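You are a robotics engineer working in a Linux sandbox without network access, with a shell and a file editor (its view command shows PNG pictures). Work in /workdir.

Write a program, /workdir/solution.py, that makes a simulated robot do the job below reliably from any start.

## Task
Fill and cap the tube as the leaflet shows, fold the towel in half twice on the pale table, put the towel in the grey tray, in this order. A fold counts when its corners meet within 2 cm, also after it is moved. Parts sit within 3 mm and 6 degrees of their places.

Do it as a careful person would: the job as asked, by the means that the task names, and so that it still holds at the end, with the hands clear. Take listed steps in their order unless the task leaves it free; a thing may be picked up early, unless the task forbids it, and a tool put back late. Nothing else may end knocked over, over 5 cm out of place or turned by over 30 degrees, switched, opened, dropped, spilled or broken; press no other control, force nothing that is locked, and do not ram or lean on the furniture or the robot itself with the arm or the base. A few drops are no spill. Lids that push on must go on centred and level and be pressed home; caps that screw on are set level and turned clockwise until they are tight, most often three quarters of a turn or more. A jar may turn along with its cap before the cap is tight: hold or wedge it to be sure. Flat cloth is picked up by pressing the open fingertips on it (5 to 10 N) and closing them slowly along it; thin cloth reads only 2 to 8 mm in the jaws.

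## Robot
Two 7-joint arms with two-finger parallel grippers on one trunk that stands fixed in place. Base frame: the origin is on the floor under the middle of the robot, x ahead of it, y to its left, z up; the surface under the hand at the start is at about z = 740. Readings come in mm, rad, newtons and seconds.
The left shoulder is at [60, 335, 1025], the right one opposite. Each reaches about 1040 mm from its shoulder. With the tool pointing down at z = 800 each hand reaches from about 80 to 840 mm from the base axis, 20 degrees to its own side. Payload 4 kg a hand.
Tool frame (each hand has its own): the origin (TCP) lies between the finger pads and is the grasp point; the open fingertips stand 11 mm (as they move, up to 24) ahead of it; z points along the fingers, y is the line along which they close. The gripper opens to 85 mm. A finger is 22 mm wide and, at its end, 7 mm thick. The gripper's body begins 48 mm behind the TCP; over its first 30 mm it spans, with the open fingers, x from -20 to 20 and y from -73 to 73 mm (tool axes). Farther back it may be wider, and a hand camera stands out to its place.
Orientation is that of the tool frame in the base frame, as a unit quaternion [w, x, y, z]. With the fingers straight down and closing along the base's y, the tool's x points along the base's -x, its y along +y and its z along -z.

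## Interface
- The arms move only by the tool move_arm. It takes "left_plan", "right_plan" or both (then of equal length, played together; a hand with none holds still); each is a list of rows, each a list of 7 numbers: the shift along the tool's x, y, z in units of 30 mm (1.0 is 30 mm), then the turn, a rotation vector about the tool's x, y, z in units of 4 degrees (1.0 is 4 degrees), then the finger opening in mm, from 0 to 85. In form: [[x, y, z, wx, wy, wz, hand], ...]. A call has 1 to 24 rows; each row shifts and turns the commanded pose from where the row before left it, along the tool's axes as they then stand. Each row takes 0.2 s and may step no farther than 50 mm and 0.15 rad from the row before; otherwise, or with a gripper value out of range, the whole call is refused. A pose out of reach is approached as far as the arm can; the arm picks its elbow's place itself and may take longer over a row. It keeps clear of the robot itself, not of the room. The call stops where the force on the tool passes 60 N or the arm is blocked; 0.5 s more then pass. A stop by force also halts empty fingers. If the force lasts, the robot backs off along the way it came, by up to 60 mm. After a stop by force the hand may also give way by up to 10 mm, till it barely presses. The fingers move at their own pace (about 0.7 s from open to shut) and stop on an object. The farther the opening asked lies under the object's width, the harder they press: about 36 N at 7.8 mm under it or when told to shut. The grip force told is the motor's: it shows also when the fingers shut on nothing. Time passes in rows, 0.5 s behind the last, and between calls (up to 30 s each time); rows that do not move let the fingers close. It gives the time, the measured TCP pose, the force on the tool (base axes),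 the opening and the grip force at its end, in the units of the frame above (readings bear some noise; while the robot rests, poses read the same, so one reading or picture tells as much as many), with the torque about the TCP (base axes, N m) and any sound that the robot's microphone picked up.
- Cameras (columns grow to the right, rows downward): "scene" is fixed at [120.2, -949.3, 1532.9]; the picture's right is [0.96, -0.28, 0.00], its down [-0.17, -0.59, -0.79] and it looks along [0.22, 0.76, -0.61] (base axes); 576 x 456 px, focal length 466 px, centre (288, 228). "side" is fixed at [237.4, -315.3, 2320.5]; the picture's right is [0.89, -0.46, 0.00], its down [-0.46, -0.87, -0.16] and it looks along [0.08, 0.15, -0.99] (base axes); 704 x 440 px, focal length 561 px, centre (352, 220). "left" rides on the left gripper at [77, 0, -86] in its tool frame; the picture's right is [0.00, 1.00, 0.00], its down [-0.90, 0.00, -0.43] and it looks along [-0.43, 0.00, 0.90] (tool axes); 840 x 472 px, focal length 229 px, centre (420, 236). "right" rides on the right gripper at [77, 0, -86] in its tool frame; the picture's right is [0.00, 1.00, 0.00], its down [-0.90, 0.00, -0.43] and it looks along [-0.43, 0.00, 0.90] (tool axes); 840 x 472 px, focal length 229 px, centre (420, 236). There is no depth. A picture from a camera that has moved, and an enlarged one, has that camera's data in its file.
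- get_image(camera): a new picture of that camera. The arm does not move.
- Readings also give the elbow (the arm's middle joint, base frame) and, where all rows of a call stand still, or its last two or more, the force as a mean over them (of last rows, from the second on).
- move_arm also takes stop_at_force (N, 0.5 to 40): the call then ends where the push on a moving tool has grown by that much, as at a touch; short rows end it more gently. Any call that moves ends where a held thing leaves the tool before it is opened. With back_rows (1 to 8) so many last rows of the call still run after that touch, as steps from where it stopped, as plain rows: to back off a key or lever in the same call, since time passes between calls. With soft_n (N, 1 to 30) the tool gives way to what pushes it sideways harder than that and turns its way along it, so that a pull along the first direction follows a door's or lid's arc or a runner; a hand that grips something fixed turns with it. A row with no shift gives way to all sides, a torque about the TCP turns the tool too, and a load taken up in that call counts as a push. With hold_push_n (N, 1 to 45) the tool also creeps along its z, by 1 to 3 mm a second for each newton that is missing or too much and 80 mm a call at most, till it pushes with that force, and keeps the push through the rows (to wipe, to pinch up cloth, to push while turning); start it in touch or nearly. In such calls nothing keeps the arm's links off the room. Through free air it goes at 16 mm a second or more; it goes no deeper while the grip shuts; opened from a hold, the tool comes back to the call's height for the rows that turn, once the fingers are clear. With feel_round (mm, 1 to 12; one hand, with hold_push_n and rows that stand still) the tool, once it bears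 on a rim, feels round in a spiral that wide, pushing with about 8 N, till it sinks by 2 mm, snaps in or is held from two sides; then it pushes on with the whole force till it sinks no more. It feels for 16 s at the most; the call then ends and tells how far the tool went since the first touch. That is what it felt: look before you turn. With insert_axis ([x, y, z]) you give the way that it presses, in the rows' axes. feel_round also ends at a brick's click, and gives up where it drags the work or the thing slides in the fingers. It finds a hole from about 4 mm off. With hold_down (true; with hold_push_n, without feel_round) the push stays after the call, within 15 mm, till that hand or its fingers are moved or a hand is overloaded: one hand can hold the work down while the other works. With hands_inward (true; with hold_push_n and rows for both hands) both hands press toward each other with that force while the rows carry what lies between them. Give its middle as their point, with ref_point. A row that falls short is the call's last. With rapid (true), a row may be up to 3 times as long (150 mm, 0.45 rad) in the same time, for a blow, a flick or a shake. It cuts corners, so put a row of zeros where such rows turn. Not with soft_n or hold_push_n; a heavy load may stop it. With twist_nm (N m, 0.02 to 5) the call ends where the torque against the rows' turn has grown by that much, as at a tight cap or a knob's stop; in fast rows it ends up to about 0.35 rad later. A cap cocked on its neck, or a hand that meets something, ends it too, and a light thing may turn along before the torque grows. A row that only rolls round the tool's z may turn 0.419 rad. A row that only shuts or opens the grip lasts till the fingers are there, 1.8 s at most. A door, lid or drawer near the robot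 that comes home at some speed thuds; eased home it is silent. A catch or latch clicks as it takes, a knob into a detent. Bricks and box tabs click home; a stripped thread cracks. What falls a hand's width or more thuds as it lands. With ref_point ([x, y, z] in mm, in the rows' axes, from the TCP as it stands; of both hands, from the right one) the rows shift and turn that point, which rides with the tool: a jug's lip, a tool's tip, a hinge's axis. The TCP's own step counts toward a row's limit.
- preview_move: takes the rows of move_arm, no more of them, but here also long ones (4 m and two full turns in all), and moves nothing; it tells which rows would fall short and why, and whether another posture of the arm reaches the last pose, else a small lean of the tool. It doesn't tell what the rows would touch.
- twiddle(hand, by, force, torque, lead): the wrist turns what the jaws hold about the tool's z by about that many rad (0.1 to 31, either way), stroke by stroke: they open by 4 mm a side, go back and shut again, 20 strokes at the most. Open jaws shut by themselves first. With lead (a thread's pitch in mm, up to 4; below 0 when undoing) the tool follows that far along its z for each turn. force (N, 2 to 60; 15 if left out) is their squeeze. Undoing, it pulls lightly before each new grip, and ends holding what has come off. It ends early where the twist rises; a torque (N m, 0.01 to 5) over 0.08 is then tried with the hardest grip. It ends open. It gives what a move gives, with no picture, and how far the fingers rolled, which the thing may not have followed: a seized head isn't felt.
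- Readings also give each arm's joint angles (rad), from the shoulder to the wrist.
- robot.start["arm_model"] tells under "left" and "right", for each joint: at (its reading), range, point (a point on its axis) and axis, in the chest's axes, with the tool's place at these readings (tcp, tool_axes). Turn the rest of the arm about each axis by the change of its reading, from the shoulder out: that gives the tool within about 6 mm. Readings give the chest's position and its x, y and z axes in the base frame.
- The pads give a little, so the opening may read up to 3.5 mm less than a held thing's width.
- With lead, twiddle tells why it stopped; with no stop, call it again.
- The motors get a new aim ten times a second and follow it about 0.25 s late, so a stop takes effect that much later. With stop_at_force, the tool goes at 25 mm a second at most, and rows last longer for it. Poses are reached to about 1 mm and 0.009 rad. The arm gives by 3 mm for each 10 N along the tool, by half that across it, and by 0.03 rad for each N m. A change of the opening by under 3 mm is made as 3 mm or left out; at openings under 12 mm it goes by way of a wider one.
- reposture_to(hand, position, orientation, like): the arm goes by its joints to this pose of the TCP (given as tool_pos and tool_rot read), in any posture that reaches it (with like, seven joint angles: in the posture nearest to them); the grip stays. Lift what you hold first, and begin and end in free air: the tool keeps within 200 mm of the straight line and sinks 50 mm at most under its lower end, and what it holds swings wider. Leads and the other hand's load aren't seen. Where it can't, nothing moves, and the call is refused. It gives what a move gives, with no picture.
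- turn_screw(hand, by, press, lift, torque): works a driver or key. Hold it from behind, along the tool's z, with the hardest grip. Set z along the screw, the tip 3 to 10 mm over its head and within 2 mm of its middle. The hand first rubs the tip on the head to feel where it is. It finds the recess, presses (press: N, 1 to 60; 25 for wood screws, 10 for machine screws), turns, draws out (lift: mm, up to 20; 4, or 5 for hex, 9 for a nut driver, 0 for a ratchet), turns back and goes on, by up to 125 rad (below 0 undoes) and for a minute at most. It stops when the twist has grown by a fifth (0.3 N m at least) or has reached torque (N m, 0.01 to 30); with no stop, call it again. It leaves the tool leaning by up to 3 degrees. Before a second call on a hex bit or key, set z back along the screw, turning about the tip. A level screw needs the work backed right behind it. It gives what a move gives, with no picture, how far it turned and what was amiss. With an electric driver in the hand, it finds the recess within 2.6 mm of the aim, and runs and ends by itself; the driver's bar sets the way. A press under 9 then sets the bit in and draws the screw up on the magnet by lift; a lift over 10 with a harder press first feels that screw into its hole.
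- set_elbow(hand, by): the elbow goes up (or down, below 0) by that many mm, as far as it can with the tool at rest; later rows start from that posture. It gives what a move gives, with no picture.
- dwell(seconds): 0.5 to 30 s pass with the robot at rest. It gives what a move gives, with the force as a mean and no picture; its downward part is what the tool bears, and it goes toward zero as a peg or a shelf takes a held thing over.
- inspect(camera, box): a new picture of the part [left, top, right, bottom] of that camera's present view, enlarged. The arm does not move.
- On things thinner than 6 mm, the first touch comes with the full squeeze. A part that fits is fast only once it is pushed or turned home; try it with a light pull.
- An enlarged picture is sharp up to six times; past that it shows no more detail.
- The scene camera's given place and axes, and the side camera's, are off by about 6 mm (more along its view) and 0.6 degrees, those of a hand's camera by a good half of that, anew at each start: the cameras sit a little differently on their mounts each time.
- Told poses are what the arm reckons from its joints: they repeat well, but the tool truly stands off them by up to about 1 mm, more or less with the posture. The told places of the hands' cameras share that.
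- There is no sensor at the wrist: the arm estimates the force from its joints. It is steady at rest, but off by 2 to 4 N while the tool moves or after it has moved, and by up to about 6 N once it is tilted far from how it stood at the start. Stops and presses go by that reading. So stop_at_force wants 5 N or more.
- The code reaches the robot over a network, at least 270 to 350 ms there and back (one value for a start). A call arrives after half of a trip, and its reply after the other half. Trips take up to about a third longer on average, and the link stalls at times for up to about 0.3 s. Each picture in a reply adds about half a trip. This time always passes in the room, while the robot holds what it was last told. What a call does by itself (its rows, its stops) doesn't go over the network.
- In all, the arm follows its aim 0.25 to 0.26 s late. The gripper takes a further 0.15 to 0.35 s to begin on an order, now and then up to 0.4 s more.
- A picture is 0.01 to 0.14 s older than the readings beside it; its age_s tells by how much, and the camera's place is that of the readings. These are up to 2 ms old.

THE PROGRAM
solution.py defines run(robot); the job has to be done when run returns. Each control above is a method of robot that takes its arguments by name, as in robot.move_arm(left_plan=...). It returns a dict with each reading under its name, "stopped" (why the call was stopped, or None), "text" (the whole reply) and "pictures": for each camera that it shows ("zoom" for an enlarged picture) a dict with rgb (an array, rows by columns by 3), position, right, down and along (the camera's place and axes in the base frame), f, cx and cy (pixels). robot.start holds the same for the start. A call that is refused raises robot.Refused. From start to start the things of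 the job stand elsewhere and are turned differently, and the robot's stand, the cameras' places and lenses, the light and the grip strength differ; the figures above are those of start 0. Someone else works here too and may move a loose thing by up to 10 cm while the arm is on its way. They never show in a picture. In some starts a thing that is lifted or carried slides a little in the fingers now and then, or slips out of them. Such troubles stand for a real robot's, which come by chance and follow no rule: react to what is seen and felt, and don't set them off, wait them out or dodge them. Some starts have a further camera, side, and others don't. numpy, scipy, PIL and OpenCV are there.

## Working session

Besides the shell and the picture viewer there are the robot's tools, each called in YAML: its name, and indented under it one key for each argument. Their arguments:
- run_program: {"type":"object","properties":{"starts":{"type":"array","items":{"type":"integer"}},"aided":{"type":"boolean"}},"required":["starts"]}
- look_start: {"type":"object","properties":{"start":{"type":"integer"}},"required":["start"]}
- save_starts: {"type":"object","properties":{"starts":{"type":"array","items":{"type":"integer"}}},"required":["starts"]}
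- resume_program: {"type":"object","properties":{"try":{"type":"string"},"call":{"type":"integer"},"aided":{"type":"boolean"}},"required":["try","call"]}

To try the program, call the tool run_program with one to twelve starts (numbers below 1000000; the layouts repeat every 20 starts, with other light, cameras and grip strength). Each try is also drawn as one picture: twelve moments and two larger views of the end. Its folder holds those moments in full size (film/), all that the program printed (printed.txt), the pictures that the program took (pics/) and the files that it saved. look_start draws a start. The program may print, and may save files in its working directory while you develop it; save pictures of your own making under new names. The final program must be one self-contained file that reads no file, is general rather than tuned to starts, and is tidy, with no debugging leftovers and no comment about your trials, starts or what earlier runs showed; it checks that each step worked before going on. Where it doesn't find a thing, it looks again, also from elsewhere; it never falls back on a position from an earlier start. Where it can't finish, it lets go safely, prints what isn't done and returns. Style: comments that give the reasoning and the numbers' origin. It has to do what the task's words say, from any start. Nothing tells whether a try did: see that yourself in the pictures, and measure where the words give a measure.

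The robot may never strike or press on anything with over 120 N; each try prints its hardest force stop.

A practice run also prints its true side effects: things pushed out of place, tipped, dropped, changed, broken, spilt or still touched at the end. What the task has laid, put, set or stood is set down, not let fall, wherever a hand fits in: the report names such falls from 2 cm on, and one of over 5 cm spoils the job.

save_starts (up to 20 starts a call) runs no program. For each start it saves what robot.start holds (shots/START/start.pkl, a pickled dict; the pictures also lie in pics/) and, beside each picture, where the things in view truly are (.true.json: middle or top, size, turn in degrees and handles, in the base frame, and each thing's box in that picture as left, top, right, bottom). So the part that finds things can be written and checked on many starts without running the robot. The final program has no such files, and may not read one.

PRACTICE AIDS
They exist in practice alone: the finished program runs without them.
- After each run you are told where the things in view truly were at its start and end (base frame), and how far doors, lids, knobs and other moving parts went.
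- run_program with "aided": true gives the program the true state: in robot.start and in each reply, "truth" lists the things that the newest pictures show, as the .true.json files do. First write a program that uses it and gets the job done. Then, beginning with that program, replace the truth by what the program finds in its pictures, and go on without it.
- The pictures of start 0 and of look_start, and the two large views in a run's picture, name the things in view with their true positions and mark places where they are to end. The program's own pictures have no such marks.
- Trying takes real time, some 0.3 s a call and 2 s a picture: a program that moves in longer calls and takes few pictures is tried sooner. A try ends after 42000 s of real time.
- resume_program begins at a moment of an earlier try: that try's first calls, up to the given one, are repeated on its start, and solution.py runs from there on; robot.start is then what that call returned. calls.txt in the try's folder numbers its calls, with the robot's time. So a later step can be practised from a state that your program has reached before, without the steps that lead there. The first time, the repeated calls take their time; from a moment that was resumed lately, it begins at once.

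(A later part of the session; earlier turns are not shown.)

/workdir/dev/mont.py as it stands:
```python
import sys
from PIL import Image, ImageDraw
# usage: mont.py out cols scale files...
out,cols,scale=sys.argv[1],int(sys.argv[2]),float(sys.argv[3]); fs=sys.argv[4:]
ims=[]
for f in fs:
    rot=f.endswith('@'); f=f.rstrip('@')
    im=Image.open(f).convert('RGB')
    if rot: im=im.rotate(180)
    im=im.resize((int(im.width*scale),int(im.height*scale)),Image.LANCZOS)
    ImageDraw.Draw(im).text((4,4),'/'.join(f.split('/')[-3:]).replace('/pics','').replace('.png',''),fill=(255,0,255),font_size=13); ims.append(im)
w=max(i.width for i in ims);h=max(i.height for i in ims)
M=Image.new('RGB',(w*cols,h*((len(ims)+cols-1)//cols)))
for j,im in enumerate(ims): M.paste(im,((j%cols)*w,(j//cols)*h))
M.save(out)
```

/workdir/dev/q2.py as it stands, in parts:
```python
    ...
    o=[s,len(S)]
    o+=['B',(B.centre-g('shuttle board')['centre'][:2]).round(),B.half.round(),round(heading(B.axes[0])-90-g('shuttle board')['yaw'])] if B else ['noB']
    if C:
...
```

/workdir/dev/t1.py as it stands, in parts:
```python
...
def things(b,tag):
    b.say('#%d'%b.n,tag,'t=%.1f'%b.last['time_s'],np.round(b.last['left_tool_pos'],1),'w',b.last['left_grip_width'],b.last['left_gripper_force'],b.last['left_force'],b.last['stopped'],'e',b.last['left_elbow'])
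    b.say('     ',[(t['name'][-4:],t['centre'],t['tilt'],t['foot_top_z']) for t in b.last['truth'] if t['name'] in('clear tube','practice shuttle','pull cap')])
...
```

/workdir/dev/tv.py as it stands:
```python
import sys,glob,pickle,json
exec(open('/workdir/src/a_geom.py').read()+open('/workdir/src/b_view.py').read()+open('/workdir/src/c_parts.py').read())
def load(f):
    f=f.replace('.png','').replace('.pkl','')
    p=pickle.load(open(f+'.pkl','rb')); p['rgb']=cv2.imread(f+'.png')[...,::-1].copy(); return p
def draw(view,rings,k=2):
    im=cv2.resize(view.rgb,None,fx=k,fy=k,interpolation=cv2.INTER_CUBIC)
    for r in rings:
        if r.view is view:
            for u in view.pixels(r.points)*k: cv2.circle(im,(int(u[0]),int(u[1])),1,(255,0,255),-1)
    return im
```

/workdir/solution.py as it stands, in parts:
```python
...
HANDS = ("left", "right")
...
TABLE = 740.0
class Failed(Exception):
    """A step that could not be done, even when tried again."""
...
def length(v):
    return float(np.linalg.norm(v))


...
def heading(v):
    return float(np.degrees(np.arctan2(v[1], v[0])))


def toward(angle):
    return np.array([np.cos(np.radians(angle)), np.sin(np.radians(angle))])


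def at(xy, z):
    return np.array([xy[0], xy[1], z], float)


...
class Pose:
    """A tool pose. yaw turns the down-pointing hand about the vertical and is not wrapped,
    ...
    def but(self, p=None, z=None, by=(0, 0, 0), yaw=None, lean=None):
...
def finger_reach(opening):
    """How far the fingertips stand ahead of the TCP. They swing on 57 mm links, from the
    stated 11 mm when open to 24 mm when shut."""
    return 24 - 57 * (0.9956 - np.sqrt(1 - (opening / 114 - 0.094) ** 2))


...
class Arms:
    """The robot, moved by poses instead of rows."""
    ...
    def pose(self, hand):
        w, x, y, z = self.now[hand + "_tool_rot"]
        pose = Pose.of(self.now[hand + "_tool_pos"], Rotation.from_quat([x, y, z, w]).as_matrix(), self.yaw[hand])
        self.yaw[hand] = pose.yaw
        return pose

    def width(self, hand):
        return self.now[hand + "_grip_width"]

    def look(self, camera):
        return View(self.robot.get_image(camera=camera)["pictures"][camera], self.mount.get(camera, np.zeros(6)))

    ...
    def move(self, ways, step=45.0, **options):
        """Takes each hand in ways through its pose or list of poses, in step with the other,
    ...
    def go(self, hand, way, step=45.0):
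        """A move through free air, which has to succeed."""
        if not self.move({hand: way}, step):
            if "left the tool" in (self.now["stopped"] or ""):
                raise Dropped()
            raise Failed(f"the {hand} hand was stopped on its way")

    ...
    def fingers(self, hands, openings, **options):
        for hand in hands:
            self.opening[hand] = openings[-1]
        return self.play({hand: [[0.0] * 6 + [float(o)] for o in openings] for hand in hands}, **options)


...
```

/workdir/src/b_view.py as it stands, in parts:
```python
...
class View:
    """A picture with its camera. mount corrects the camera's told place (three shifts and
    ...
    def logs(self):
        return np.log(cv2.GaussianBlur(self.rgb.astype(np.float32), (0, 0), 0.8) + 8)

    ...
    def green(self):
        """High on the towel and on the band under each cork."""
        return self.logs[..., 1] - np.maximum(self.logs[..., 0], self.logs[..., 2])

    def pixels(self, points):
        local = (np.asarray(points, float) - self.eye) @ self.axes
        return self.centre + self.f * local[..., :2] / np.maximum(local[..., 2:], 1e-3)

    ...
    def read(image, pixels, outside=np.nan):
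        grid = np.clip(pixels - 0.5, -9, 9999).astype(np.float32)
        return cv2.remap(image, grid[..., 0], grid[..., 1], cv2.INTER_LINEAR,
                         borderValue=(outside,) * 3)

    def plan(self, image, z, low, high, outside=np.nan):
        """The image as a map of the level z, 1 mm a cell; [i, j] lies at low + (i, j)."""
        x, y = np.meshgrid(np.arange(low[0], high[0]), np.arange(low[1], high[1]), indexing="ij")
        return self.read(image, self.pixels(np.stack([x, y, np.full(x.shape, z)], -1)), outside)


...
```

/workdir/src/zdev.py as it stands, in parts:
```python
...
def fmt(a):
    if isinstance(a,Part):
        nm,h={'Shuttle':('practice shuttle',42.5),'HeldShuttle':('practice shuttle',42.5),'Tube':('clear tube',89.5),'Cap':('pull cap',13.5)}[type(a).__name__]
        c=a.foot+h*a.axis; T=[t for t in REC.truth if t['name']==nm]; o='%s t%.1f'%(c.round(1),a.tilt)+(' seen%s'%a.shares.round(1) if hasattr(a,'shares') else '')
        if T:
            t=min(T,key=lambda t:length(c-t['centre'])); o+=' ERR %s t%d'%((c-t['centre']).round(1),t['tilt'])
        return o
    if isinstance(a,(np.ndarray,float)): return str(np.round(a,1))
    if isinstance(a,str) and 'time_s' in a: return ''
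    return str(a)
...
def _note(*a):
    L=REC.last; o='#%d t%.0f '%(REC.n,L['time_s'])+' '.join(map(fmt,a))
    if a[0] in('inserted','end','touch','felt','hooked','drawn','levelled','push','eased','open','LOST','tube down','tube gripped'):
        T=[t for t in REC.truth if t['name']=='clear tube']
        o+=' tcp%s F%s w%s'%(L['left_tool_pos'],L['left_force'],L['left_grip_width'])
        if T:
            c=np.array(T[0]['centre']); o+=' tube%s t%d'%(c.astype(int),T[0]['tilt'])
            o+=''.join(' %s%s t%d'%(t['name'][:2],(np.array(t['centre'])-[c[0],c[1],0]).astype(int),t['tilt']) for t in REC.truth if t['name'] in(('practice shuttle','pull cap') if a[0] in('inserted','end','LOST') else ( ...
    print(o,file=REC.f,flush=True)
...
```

View /workdir/start0/pics/000_scene.png

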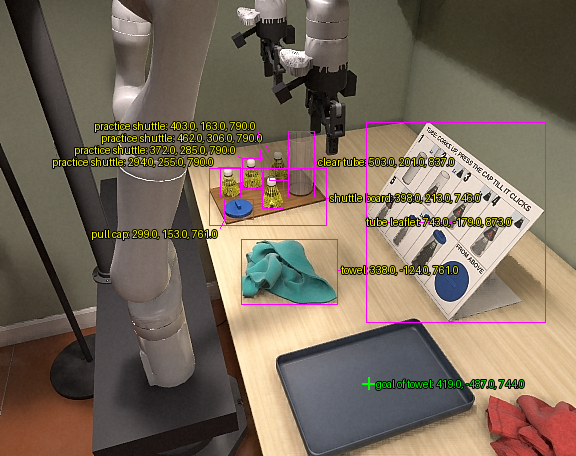

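```bash
cd /workdir && ls runs/007_start0 | head -80 | tr '\n' ' '; echo; cat runs/007_start4/log.txt | cut -c1-220 | head -60; python3 -c "
import json
for t in json.load(open('shots/0/pics/000_side.true.json')):
    if 'towel' in t['name'] or 'tray' in t['name'] or 'table' in t['name'] or 'leaf' in t['name']: print(t)
"
```

```text
002_heap_right.pkl 002_heap_right.png 004_hover_right.pkl 004_hover_right.png 007_pinched_right.pkl 007_pinched_right.png 010_hover_right.pkl 010_hover_right.png 013_pinched_right.pkl 013_pinched_right.png 016_hang_scene.pkl 016_hang_scene.png 019_tail_left.pkl 019_tail_left.png 021_hover_left.pkl 021_hover_left.png 024_pinched_left.pkl 024_pinched_left.png 027_diag_scene.pkl 027_diag_scene.png 032_laid_right.pkl 032_laid_right.png 035_hover_left.pkl 035_hover_left.png 036_hover_right.pkl 036_hover_right.png 039_pinched_left.pkl 039_pinched_left.png 040_pinched_right.pkl 040_pinched_right.png 043_hover_left.pkl 043_hover_left.png 044_hover_right.pkl 044_hover_right.png 047_pinched_left.pkl 047_pinched_left.png 048_pinched_right.pkl 048_pinched_right.png 052_edge_scene.pkl 052_edge_scene.png 053_edge_left.pkl 053_edge_left.png 055_half_scene.pkl 055_half_scene.png 056_half_left.pkl 056_half_left.png 057_half_right.pkl 057_half_right.png calls.txt film film.png log.pkl log.txt pics printed.txt solution.py 
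variant B yb 124.0 yt -375.0
[(array([ 309., -252.]), array([92., 81., 75.])), (array([ 522., -311.]), array([107.,  92.,  73.])), (array([465., -65.]), array([107., 103.,  74.])), (array([413., -86.]), array([ 91.,  96., 134.])), (array([393., -92.
   tip right [ 294. -249.] [ 95. 107.  75.] true c0 [ 317. -177.  743.] moved 15.0
   PINCH B right OK dt 3.4 (5.6, 20.2, 772.2) -> 5.2 19.3 corner-tcp [-39. -24. -76.]
#10 hang t=20.3 w200 [[415, -125, 1210], [385, -108, 1084], [447, -13, 911], [487, -117, 1055]] 0.11
       l [380, 260, 1090] y40 F0 w85.0 e[79, 339, 1445] r [390, -86, 1291] y-70 F1 w4.9 e[45, -334, 1445]
#13 tail t=27.6 w324 [[408, -504, 934], [379, -487, 815], [450, -240, 748], [431, -435, 760]] 0.18
       l [461, -66, 1031] y10 F-1 w85.0 e[293, 199, 1350] r [393, -475, 1020] y-70 F2 w4.9 e[116, -426, 1431]
SHORT left 164 [ 438. -274.  850.] time_s: 30.5 left_tool_pos: [442.4, -228.4, 1007.2] left_tool_rot: [0.0, -0.499, 0.866, -0.003] left_force: [0.1, 1.1, -0.2] left_ft_torque: [-0.09, 0.01, 0.16] left_grip_width: 65.1 le
   tip left [ 448. -242.] [62. 53. 51.] true c2 [ 450. -240.  748.] moved 2.0
SHORT left 7 [ 437. -275.  830.] time_s: 39.0 left_tool_pos: [437.6, -274.3, 823.6] left_tool_rot: [0.001, -0.575, 0.818, 0.001] left_force: [0.7, 0.7, -1.0] left_ft_torque: [-0.14, 0.06, 0.07] left_grip_width: 14.7 left
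   PINCH B left OK dt 3.2 (16.1, 28.6, 764.6) -> 14.7 26.6 corner-tcp [ 12.  40. -15.]
SHORT left 418 [ 500.  107. 1060.] time_s: 41.9 left_tool_pos: [437.4, -273.3, 898.6] left_tool_rot: [0.003, -0.576, 0.818, 0.001] left_force: [0.3, 0.5, 0.3] left_ft_torque: [-0.02, 0.13, 0.12] left_grip_width: 14.7 lef
SHORT right 148 [ 500. -358. 1060.] time_s: 41.9 left_tool_pos: [437.4, -273.3, 898.6] left_tool_rot: [0.003, -0.576, 0.818, 0.001] left_force: [0.3, 0.5, 0.3] left_ft_torque: [-0.02, 0.13, 0.12] left_grip_width: 14.7 le
#21 diag t=41.9 w555 [[408, -483, 942], [378, -463, 821], [452, -235, 885], [438, -411, 767]] 0.18
       l [437, -273, 899] y70 F0 w14.7 e[281, -12, 1133] r [393, -454, 1027] y-70 F2 w4.9 e[111, -414, 1434]
[0.3, 0.5, 0.3] [-1.1, -1.5, 2.2]
#24 laid t=49.5 w660 [[342, -381, 756], [450, -268, 744], [311, 116, 780], [446, -58, 745]] 0.46
       l [301, 84, 783] y80 F1 w14.7 e[235, 191, 1381] r [301, -335, 785] y-80 F3 w4.9 e[242, -373, 1401]
#27 free t=56.4 w707 [[364, -373, 743], [451, -266, 744], [282, 115, 762], [446, -58, 745]] 0.48
       l [380, 260, 1090] y40 F-1 w50.0 e[77, 332, 1445] r [472, -127, 1080] y-5 F3 w50.0 e[257, -355, 1396]
c 0 6.0 [101. 120. 104.]
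c 1 5.0 [111.  99.  96.]
c 2 3.0 [86. 52. 41.]
c 3 5.0 [108.  99.  96.]
   tip left [281. 126.] [73. 52. 40.] true c2 [282. 115. 762.] moved 9.0
   tip right [439. -56.] [106.  97.  95.] true c3 [446. -58. 745.] moved 10.0
   PINCH B left OK dt 4.4 (3.8, 29.0, 764.1) -> 3.8 28.9 corner-tcp [ 2. 21.  2.]
   PINCH B right OK dt 4.4 (4.9, 28.8, 768.1) -> 4.9 28.6 corner-tcp [ 31. -16. -15.]
STOPPED stopped in row 5 (right hand): the arm was blocked; the commanded pose is now the measured oneTraceback (most recent call last):
  File "<string>", line 4, in <module>
    if 'towel' in t['name'] or 'tray' in t['name'] or 'table' in t['name'] or 'leaf' in t['name']: print(t)
                  ~^^^^^^^^
TypeError: string indices must be integers, not 'str'
```

```bash
cd /workdir && python3 -c "
import json
d=json.load(open('shots/0/pics/000_side.true.json'))
print(d.keys())
for k,v in d.items():
    if isinstance(v,list):
        for t in v:
            if any(n in t.get('name','') for n in ('towel','tray','table','leaf')): print(t)
    else: print(k,v)
"; python3 dev/mont.py view/m.png 2 1.0 runs/007_start0/032_laid_right.png runs/007_start1/*_laid_right.png runs/007_start6/*_laid_right.png runs/007_start7/*_laid_right.png runs/007_start8/*_laid_right.png runs/007_start9/*_laid_right.png
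```

```text
dict_keys(['time_s', 'things'])
time_s 0.0
{'name': 'towel', 'centre': [338.0, -124.0, 761.0], 'corners': [[274.0, -55.0, 752.0], [237.0, -187.0, 753.0], [440.0, -260.0, 754.0], [388.0, -33.0, 751.0]], 'top_z': 800.0, 'own_corners': [[247.0, -118.0, 743.0], [323.0, -68.0, 743.0], [306.0, -39.0, 774.0], [440.0, -260.0, 754.0]], 'lies_open': 0.25, 'box': [324, 200, 411, 274]}
{'name': 'pale table', 'top': [615.0, -125.0, 740.0], 'size': [1330.0, 830.0], 'yaw': -90.0}
{'name': 'grey tray', 'top': [419.0, -487.0, 744.0], 'size': [200.0, 310.0], 'yaw': 91.0}
{'name': 'tube leaflet', 'centre': [743.0, -179.0, 873.0], 'size': [420.0, 193.0, 265.0], 'yaw': -89.0, 'tilt': 0, 'foot_top_z': [740.0, 1005.0], 'box': [426, 83, 582, 270]}
```

View /workdir/view/m.png

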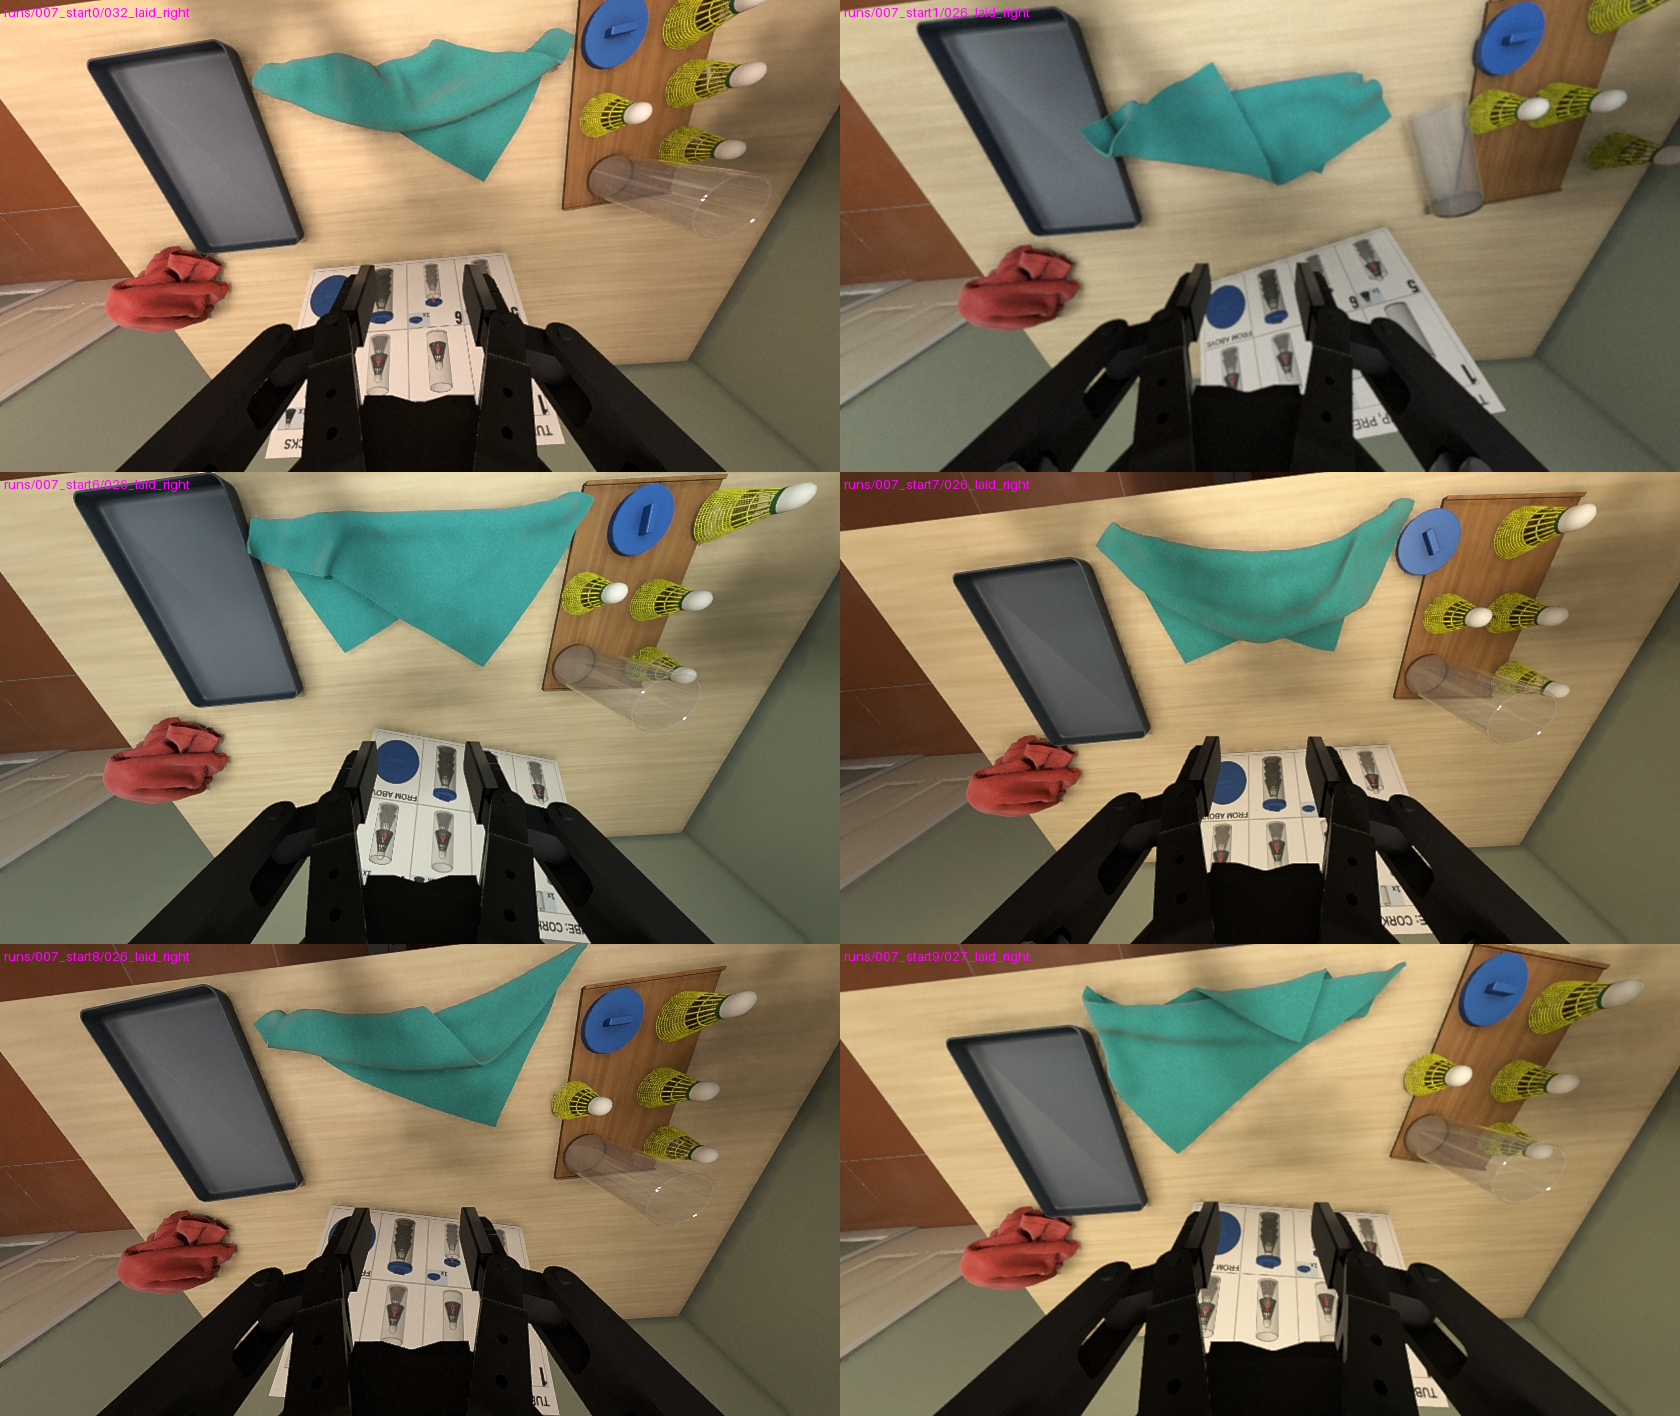

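```bash
cd /workdir && python3 - <<'E'
import re
s=open('src/b_view.py').read()
s=s.replace('''        """High on the towel and on the band under each cork."""
        return self.logs[..., 1] - np.maximum(self.logs[..., 0], self.logs[..., 2])
''','''        """High on the band under each cork."""
        return self.logs[..., 1] - np.maximum(self.logs[..., 0], self.logs[..., 2])

    @cached_property
    def teal(self):
        """About 1 on the towel, and under 0.2 on wood, tray, wall and cap."""
        red, green, blue = np.moveaxis(self.logs, -1, 0)
        return np.minimum(green, blue) - red - 3 * np.maximum(0, blue - green - 0.1)
''')
open('src/b_view.py','w').write(s)
E
cat > src/f_cloth.py <<'E'

# ---------------------------------------------------------------- the towel in pictures

WORK_LOW, WORK_HIGH = np.array([100, -760]), np.array([800, 330])  # where the towel is looked for
CLOTH = TABLE + 3  # the middle of one layer


def left_of(v):
    return np.array([-v[1], v[0]])


class Outline:
    """The towel's outline on the level z, anticlockwise, a point to each millimetre."""

    def __init__(self, view, z=CLOTH):
        teal = view.plan(view.teal, z, WORK_LOW, WORK_HIGH, 0) > 0.3
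        teal = cv2.morphologyEx(np.uint8(teal), cv2.MORPH_CLOSE, np.ones((5, 5)))
        contours = cv2.findContours(teal, cv2.RETR_EXTERNAL, cv2.CHAIN_APPROX_NONE)[0]
        points = max(contours, key=cv2.contourArea, default=np.zeros((3, 1, 2)))[:, 0, ::-1] + WORK_LOW
        self.area = cv2.contourArea(np.float32(points), True)
        if self.area < 0:
            points, self.area = points[::-1], -self.area
        points = ndimage.gaussian_filter1d(np.float64(points), 1.5, axis=0, mode="wrap")
        points = np.vstack([points, points[:1]])
        run = np.r_[0, np.cumsum(np.linalg.norm(np.diff(points, axis=0), axis=1))]
        self.points = np.column_stack([np.interp(np.arange(run[-1] + 0.01), run, c) for c in points.T])

    def angles(self, reach):
        """The inner angle at each point, between the points `reach` mm before and behind it."""
        a, b = (np.roll(self.points, shift, 0) - self.points for shift in (-reach, reach))
        return np.degrees(np.arctan2(a[:, 0] * b[:, 1] - a[:, 1] * b[:, 0], (a * b).sum(1))) % 360

    @cached_property
    def tips(self):
        sharp = (self.angles(15) + self.angles(40)) / 2
        found = np.flatnonzero((sharp == ndimage.minimum_filter1d(sharp, 41, mode="wrap")) & (sharp < 135))
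        return [Tip(np.roll(self.points, -i, 0)) for i in found]

    def tip_near(self, spot, within=np.inf):
        near = [tip for tip in self.tips if length(tip.p - spot[:2]) < within]
        return min(near, key=lambda tip: length(tip.p - spot[:2]), default=None)


class Tip:
    """A point of the outline that juts out. edges are the ways in which the outline leaves it,
    the second one anticlockwise of the first, and runs tell how far it follows each of them."""

    def __init__(self, points):
        self.p, self.edges, self.runs, feet = points[0], [], [], []
        for side in (points[:len(points) // 2], points[:len(points) // 2:-1]):
            near = side[8:60] if len(side) > 20 else side
            edge = np.linalg.svd(near - near.mean(axis=0))[2][0]
            self.edges.append(edge * np.sign(edge @ (near[-1] - self.p)))
            feet.append(near.mean(axis=0))
            astray = abs((side - feet[-1]) @ left_of(edge)) > 3 + 0.06 * np.arange(len(side))
            self.runs.append(int(np.argmax(np.r_[astray[8:], True])) + 8)
        self.angle = (heading(self.edges[1]) - heading(self.edges[0])) % 360
        self.inward = toward(heading(self.edges[0]) + self.angle / 2)
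        # A corner that lies single and flat is square, and blur only rounds it a little.
        self.clean = 72 < self.angle < 112 and min(self.runs) > 55
        if self.clean:
            crossing = feet[0] + self.edges[0] * np.linalg.solve(np.transpose(self.edges), feet[1] - feet[0])[0]
            self.clean = length(crossing - self.p) < 9
            self.p = crossing if self.clean else self.p
E
cat > dev/xbase.py <<'E'
# ---- shared by cloth experiments
def thing(n): return next((t for t in REC.truth if t['name']==n),None)
def corners(): return np.array(thing('towel')['own_corners'])
def say(*a): print('#%d t%.0f'%(REC.n,REC.last['time_s']),*[np.round(x).astype(int).tolist() if isinstance(x,np.ndarray) else (round(x,1) if isinstance(x,float) else x) for x in a],file=REC.f,flush=True)
def rep(tag): say(tag,corners(),thing('towel')['lies_open'])
def tstr(t): return '%s a%d r%s%s'%(t.p.round().astype(int).tolist(),t.angle,t.runs,' CLEAN' if t.clean else '')
def yaw_for(hand,y,near):
    lo,hi=(5,300) if hand=='left' else (-300,-5)
    return min((v for v in y+180*np.arange(-4,5) if lo<=v<=hi),key=lambda v:abs(v-near))
def spy(box_at,half=90,cam='scene'):
    v=View(REC.start['pictures'][cam]); u=v.pixels(box_at); r=half*v.f/length(box_at-v.eye)
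    REC.inspect(camera=cam,box=[int(max(0,u[0]-r)),int(max(0,u[1]-r*.8)),int(min(v.rgb.shape[1],u[0]+r)),int(min(v.rgb.shape[0],u[1]+r*.8))])
def mv(arms,ways,step=45,**kw):
    for i in range(3):
        if arms.move(ways,step,**kw): return True
        if 'left the tool' not in (arms.now['stopped'] or ''): break
        ways={h:(w[-1] if isinstance(w,list) else w) for h,w in ways.items()}
    say('SHORT',arms.now['stopped']); return False
def pinch(arms,spots,op,force=6,stepw=12,z0=TABLE):
    z=z0+finger_reach(op)
    for h in spots: arms.opening[h]=op
    mv(arms,{h:[p.but(z=z+35),p.but(z=z+12),p.but(z=z+4)] for h,p in spots.items()},30)
    seq=[op]+list(np.arange(op-stepw,11,-stepw))+[0]
    for i in range(3):
        arms.fingers(list(spots),seq,hold_push_n=force)
        w=max(arms.width(h) for h in spots)
        if w<13 or arms.now[max(spots,key=arms.width)+'_gripper_force']>15: break
        say('early',w); seq=[s for s in seq if s<w-3]
def take_taco(arms,h,tip,near):
    for att in range(3):
        spot=lambda: Pose(at(tip.p+tip.inward*(25+5*att),850),yaw_for(h,heading(tip.inward),near))
        arms.opening[h]=70
        mv(arms,{h:[spot().but(z=max(850,min(arms.pose(h).p[2],1000))),spot()]})
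        tip=Outline(arms.look(h)).tip_near(tip.p,40) or tip
        pinch(arms,{h:spot()},70,5,16)
        w=arms.width(h); mv(arms,{h:spot().but(z=830)},25)
        C=corners(); k=np.argmin(np.linalg.norm(C[:,:2]-tip.p,axis=1))
        say('taco',h,tstr(tip),'c%d'%k,w,arms.width(h),C[k]-arms.pose(h).p)
        if arms.width(h)>1.2: return k
    raise Failed('pinch')
def let_go(arms,hands,op=50):
    arms.fingers(hands,[op]); mv(arms,{h:arms.pose(h).but(by=(0,0,90)) for h in hands},30)
PARK=Pose([380,330,1090],40)
def diag(arms):
    m=np.array(thing('towel')['centre']); tube=thing('clear tube')['centre']
    yb=min(thing('shuttle board')['centre'][1]-105,tube[1]-45); yt=thing('grey tray')['top'][1]+110
    say('yb',yb,'yt',yt,'tube',tube)
    mv(arms,{'left':PARK,'right':Pose([m[0]+60,m[1],1030],-5)})
    o=Outline(arms.look('right'),750); a=o.angles(40)+o.angles(80)
    tip=min(o.tips,key=lambda t:a[np.argmin(np.linalg.norm(o.points-t.p,axis=1))])
    A=take_taco(arms,'right',tip,-70); P=arms.pose('right'); yh=min(yb-110,0); xm=370
    mv(arms,{'right':[P.but(z=950),Pose([xm,yh,1290],-70,(20,18))]}); rep('hang')
    mv(arms,{'right':[Pose([xm,yh-10,1240],-70,(12,15)),Pose([xm,yh-130,1100],-70,(0,10)),Pose([xm,yh-340,1020],-70,(0,0))]},40)
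    mv(arms,{'left':Pose([xm+70,yh-20,1030],10)}); rep('tail')
    B=take_taco(arms,'left',max(Outline(arms.look('left')).tips,key=lambda t:t.p[1]),70)
    L,R=arms.pose('left'),arms.pose('right'); yl=min(yb-30,tube[1]-140)
    def pair(x,z,d): return Pose([x,yl-(465-d)/2,z],80),Pose([x,yl-(465+d)/2,z],-80)
    def both(W,s): return mv(arms,{'left':[w[0] for w in W],'right':[w[1] for w in W]},s)
    both([(L.but(z=950),R.but(by=[0,30,10])),pair(480,1060,430),pair(490,1060,465)],40); rep('diag'); arms.look('scene')
    both([pair(510,1020,465),pair(440,900,460),pair(320,815,455)],30); rep('laid')
    return A,B,yb,yt,yl
E
cat > dev/x14.py <<'E'
tube_job=job
VARS=[(60,45,6),(60,66,6),(72,55,6),(45,35,6),(45,54,8),(32,42,8),(50,25,6),(60,45,10)]
def job(robot):
    g=int(robot.start['left_tool_pos'][0]*10)%4
    if g!=1: return tube_job(robot)
    arms=Arms(robot); A,B,yb,yt,yl=diag(arms)
    mv(arms,{h:arms.pose(h).but(z=790,by=(0,-15 if h=='left' else 15,0)) for h in HANDS})
    let_go(arms,HANDS)
    mv(arms,{'right':[arms.pose('right').but(z=1000),Pose([330,-520,1080],-60)],'left':[arms.pose('left').but(z=1000),Pose([400,yl-170,1030],135)]})
    o=Outline(arms.look('left')); C=corners(); say([tstr(t) for t in o.tips])
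    k=max((k for k in range(4) if k not in(A,B)),key=lambda k:min(o.tip_near(C[k]).runs)-3*length(o.tip_near(C[k]).p-C[k,:2])+(C[k,1]>-190)*100)
    tip=o.tip_near(C[k]); first=int(robot.start['left_tool_pos'][1]*10)%8
    for n in range(9):
        op,din,F=VARS[(first+n)%8]
        def frame(tip):
            # d: closing line (into the cloth), s: sideways into the cloth; camera on the -s side
            j=min((0,1),key=lambda j:abs((heading(-tip.edges[j])+45+180)%360-180)); s=tip.edges[j]; d=left_of(s)*(1 if j==0 else -1); return d,s
        d,s=frame(tip); yaw=heading(s)%360; arms.opening['left']=op
        mv(arms,{'left':Pose(at(tip.p+20*d+15*s,850),yaw)})
        C=corners(); tip=Outline(arms.look('left')).tip_near(C[k]); d,s=frame(tip); yaw=heading(s)%360
        c0=C[k,:2] if length(tip.p-C[k,:2])<15 else tip.p
        spot=Pose(at(c0+(din-op/2)*d+15*s,850),yaw); rel=lambda p:np.array([(corners()[k]-p)[:2]@d,(corners()[k]-p)[:2]@s,corners()[k][2]-743])
        say('TRIAL',n,(op,din,F),tstr(tip),'err',tip.p-C[k,:2],'z',C[k,2])
        pinch(arms,{'left':spot},op,F); P=arms.pose('left'); w=arms.width('left'); r1=rel(P.p); gf=arms.now['left_gripper_force']
        REC.inspect(camera='left',box=[320,190,520,340])
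        last=n==8; up=P.but(by=at(-12*d,70)) if not last else P.but(by=at(70*d,90))
        mv(arms,{'left':up},20); w2=arms.width('left'); r2=rel(arms.pose('left').p); REC.inspect(camera='left',box=[270,130,570,355]); spy(up.p-[0,0,40])
        dn=P.but(by=at(-22*d,0),z=768) if not last else P.but(by=at(150*d,0),z=775)
        mv(arms,{'left':dn},15); r3=rel(dn.p); arms.fingers(['left'],[40]); mv(arms,{'left':dn.but(z=850)},25)
        say('   w',w,gf,'z',P.p[2],r1,'lift',w2,r2,'down',r3,'free',rel(dn.p)); tip.p=corners()[k,:2]
    arms.look('left')
E
cat src/[a-f]_*.py src/zdev.py dev/xbase.py dev/x14.py > solution.py && python3 -c "import solution" && cat > dev/q11.py <<'E'
exec(open('/workdir/dev/tv.py').read()); exec(open('/workdir/src/f_cloth.py').read())
for f in sorted(glob.glob('runs/007_start*/*_laid_right.pkl')):
    p=load(f); o=Outline(View(p)); print(f,int(o.area),[(t.p.round().tolist(),int(t.angle),t.runs,t.clean) for t in o.tips if t.clean or min(t.runs)>50])
E
python3 dev/q11.py
```

```text
runs/007_start0/032_laid_right.pkl 46418 [([490.0, -23.0], 90, [169, 172], True)]
runs/007_start1/026_laid_right.pkl 54605 [([373.0, -462.0], 65, [61, 287], False), ([416.0, -435.0], 118, [114, 59], False), ([400.0, 51.0], 93, [66, 220], True)]
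runs/007_start3/026_laid_right.pkl 50680 [([325.0, -400.0], 42, [113, 69], False), ([493.0, -9.0], 91, [271, 427], True), ([262.0, 77.0], 31, [202, 82], False)]
runs/007_start4/028_laid_right.pkl 57131 [([455.0, -271.0], 90, [148, 121], True), ([447.0, -62.0], 92, [212, 126], True), ([279.0, 118.0], 28, [170, 90], False)]
runs/007_start6/026_laid_right.pkl 75575 [([468.0, -274.0], 90, [130, 171], True), ([517.0, -23.0], 91, [234, 183], True)]
runs/007_start7/026_laid_right.pkl 55574 [([488.0, -225.0], 90, [108, 159], True), ([493.0, 50.0], 82, [69, 135], True), ([289.0, 146.0], 27, [150, 69], False)]
runs/007_start8/026_laid_right.pkl 50030 [([496.0, 50.0], 93, [296, 280], True), ([262.0, 160.0], 37, [228, 82], False)]
runs/007_start9/027_laid_right.pkl 57886 [([263.0, -328.0], 55, [105, 74], False), ([521.0, -255.0], 91, [386, 148], True), ([329.0, 81.0], 153, [88, 158], False), ([281.0, 122.0], 56, [163, 79], False)]
```

```bash
cd /workdir && grep -n "def heading\|def yaw_for\|DOWN" -A2 dev/base.py | head -30; python3 dev/mont.py view/m.png 2 0.8 runs/007_start0/004_hover_right.png runs/007_start0/007_pinched_right.png runs/007_start0/035_hover_left.png runs/007_start0/039_pinched_left.png
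```

```text
4:DOWN=np.array([[-1.,0,0],[0,1,0],[0,0,-1]])
5-HANDS=('left','right')
6-def unit(v):
--
8:def heading(v): return float(np.degrees(np.arctan2(v[1],v[0])))
9-def toward(a): return np.array([np.cos(np.radians(a)),np.sin(np.radians(a))])
10-class Pose:
--
16:        return (Rot.from_rotvec(np.radians([s.lean[1],-s.lean[0],0]))*Rot.from_euler('z',s.yaw,degrees=True)).as_matrix()@DOWN
17-    def mix(s,o,t): return Pose(s.p+(o.p-s.p)*t,s.yaw+(o.yaw-s.yaw)*t,s.lean+(o.lean-s.lean)*t)
18-    def but(s,p=None,z=None,by=None,yaw=None,lean=None):
--
33:        M=Pose([0,0,0],0,lean).R@DOWN
34:        Y=M.T@R@DOWN
35-        yaw=np.degrees(np.arctan2(Y[1,0],Y[0,0]))
36-        j=np.degrees(s.last[h+'_joint angles'][6])
--
94:def yaw_for(h,close_dir,near):
95-    """yaw whose closing line has that heading, nearest to near within the wrist's range"""
96-    lo,hi=(5,300) if h=='left' else (-300,5)
```

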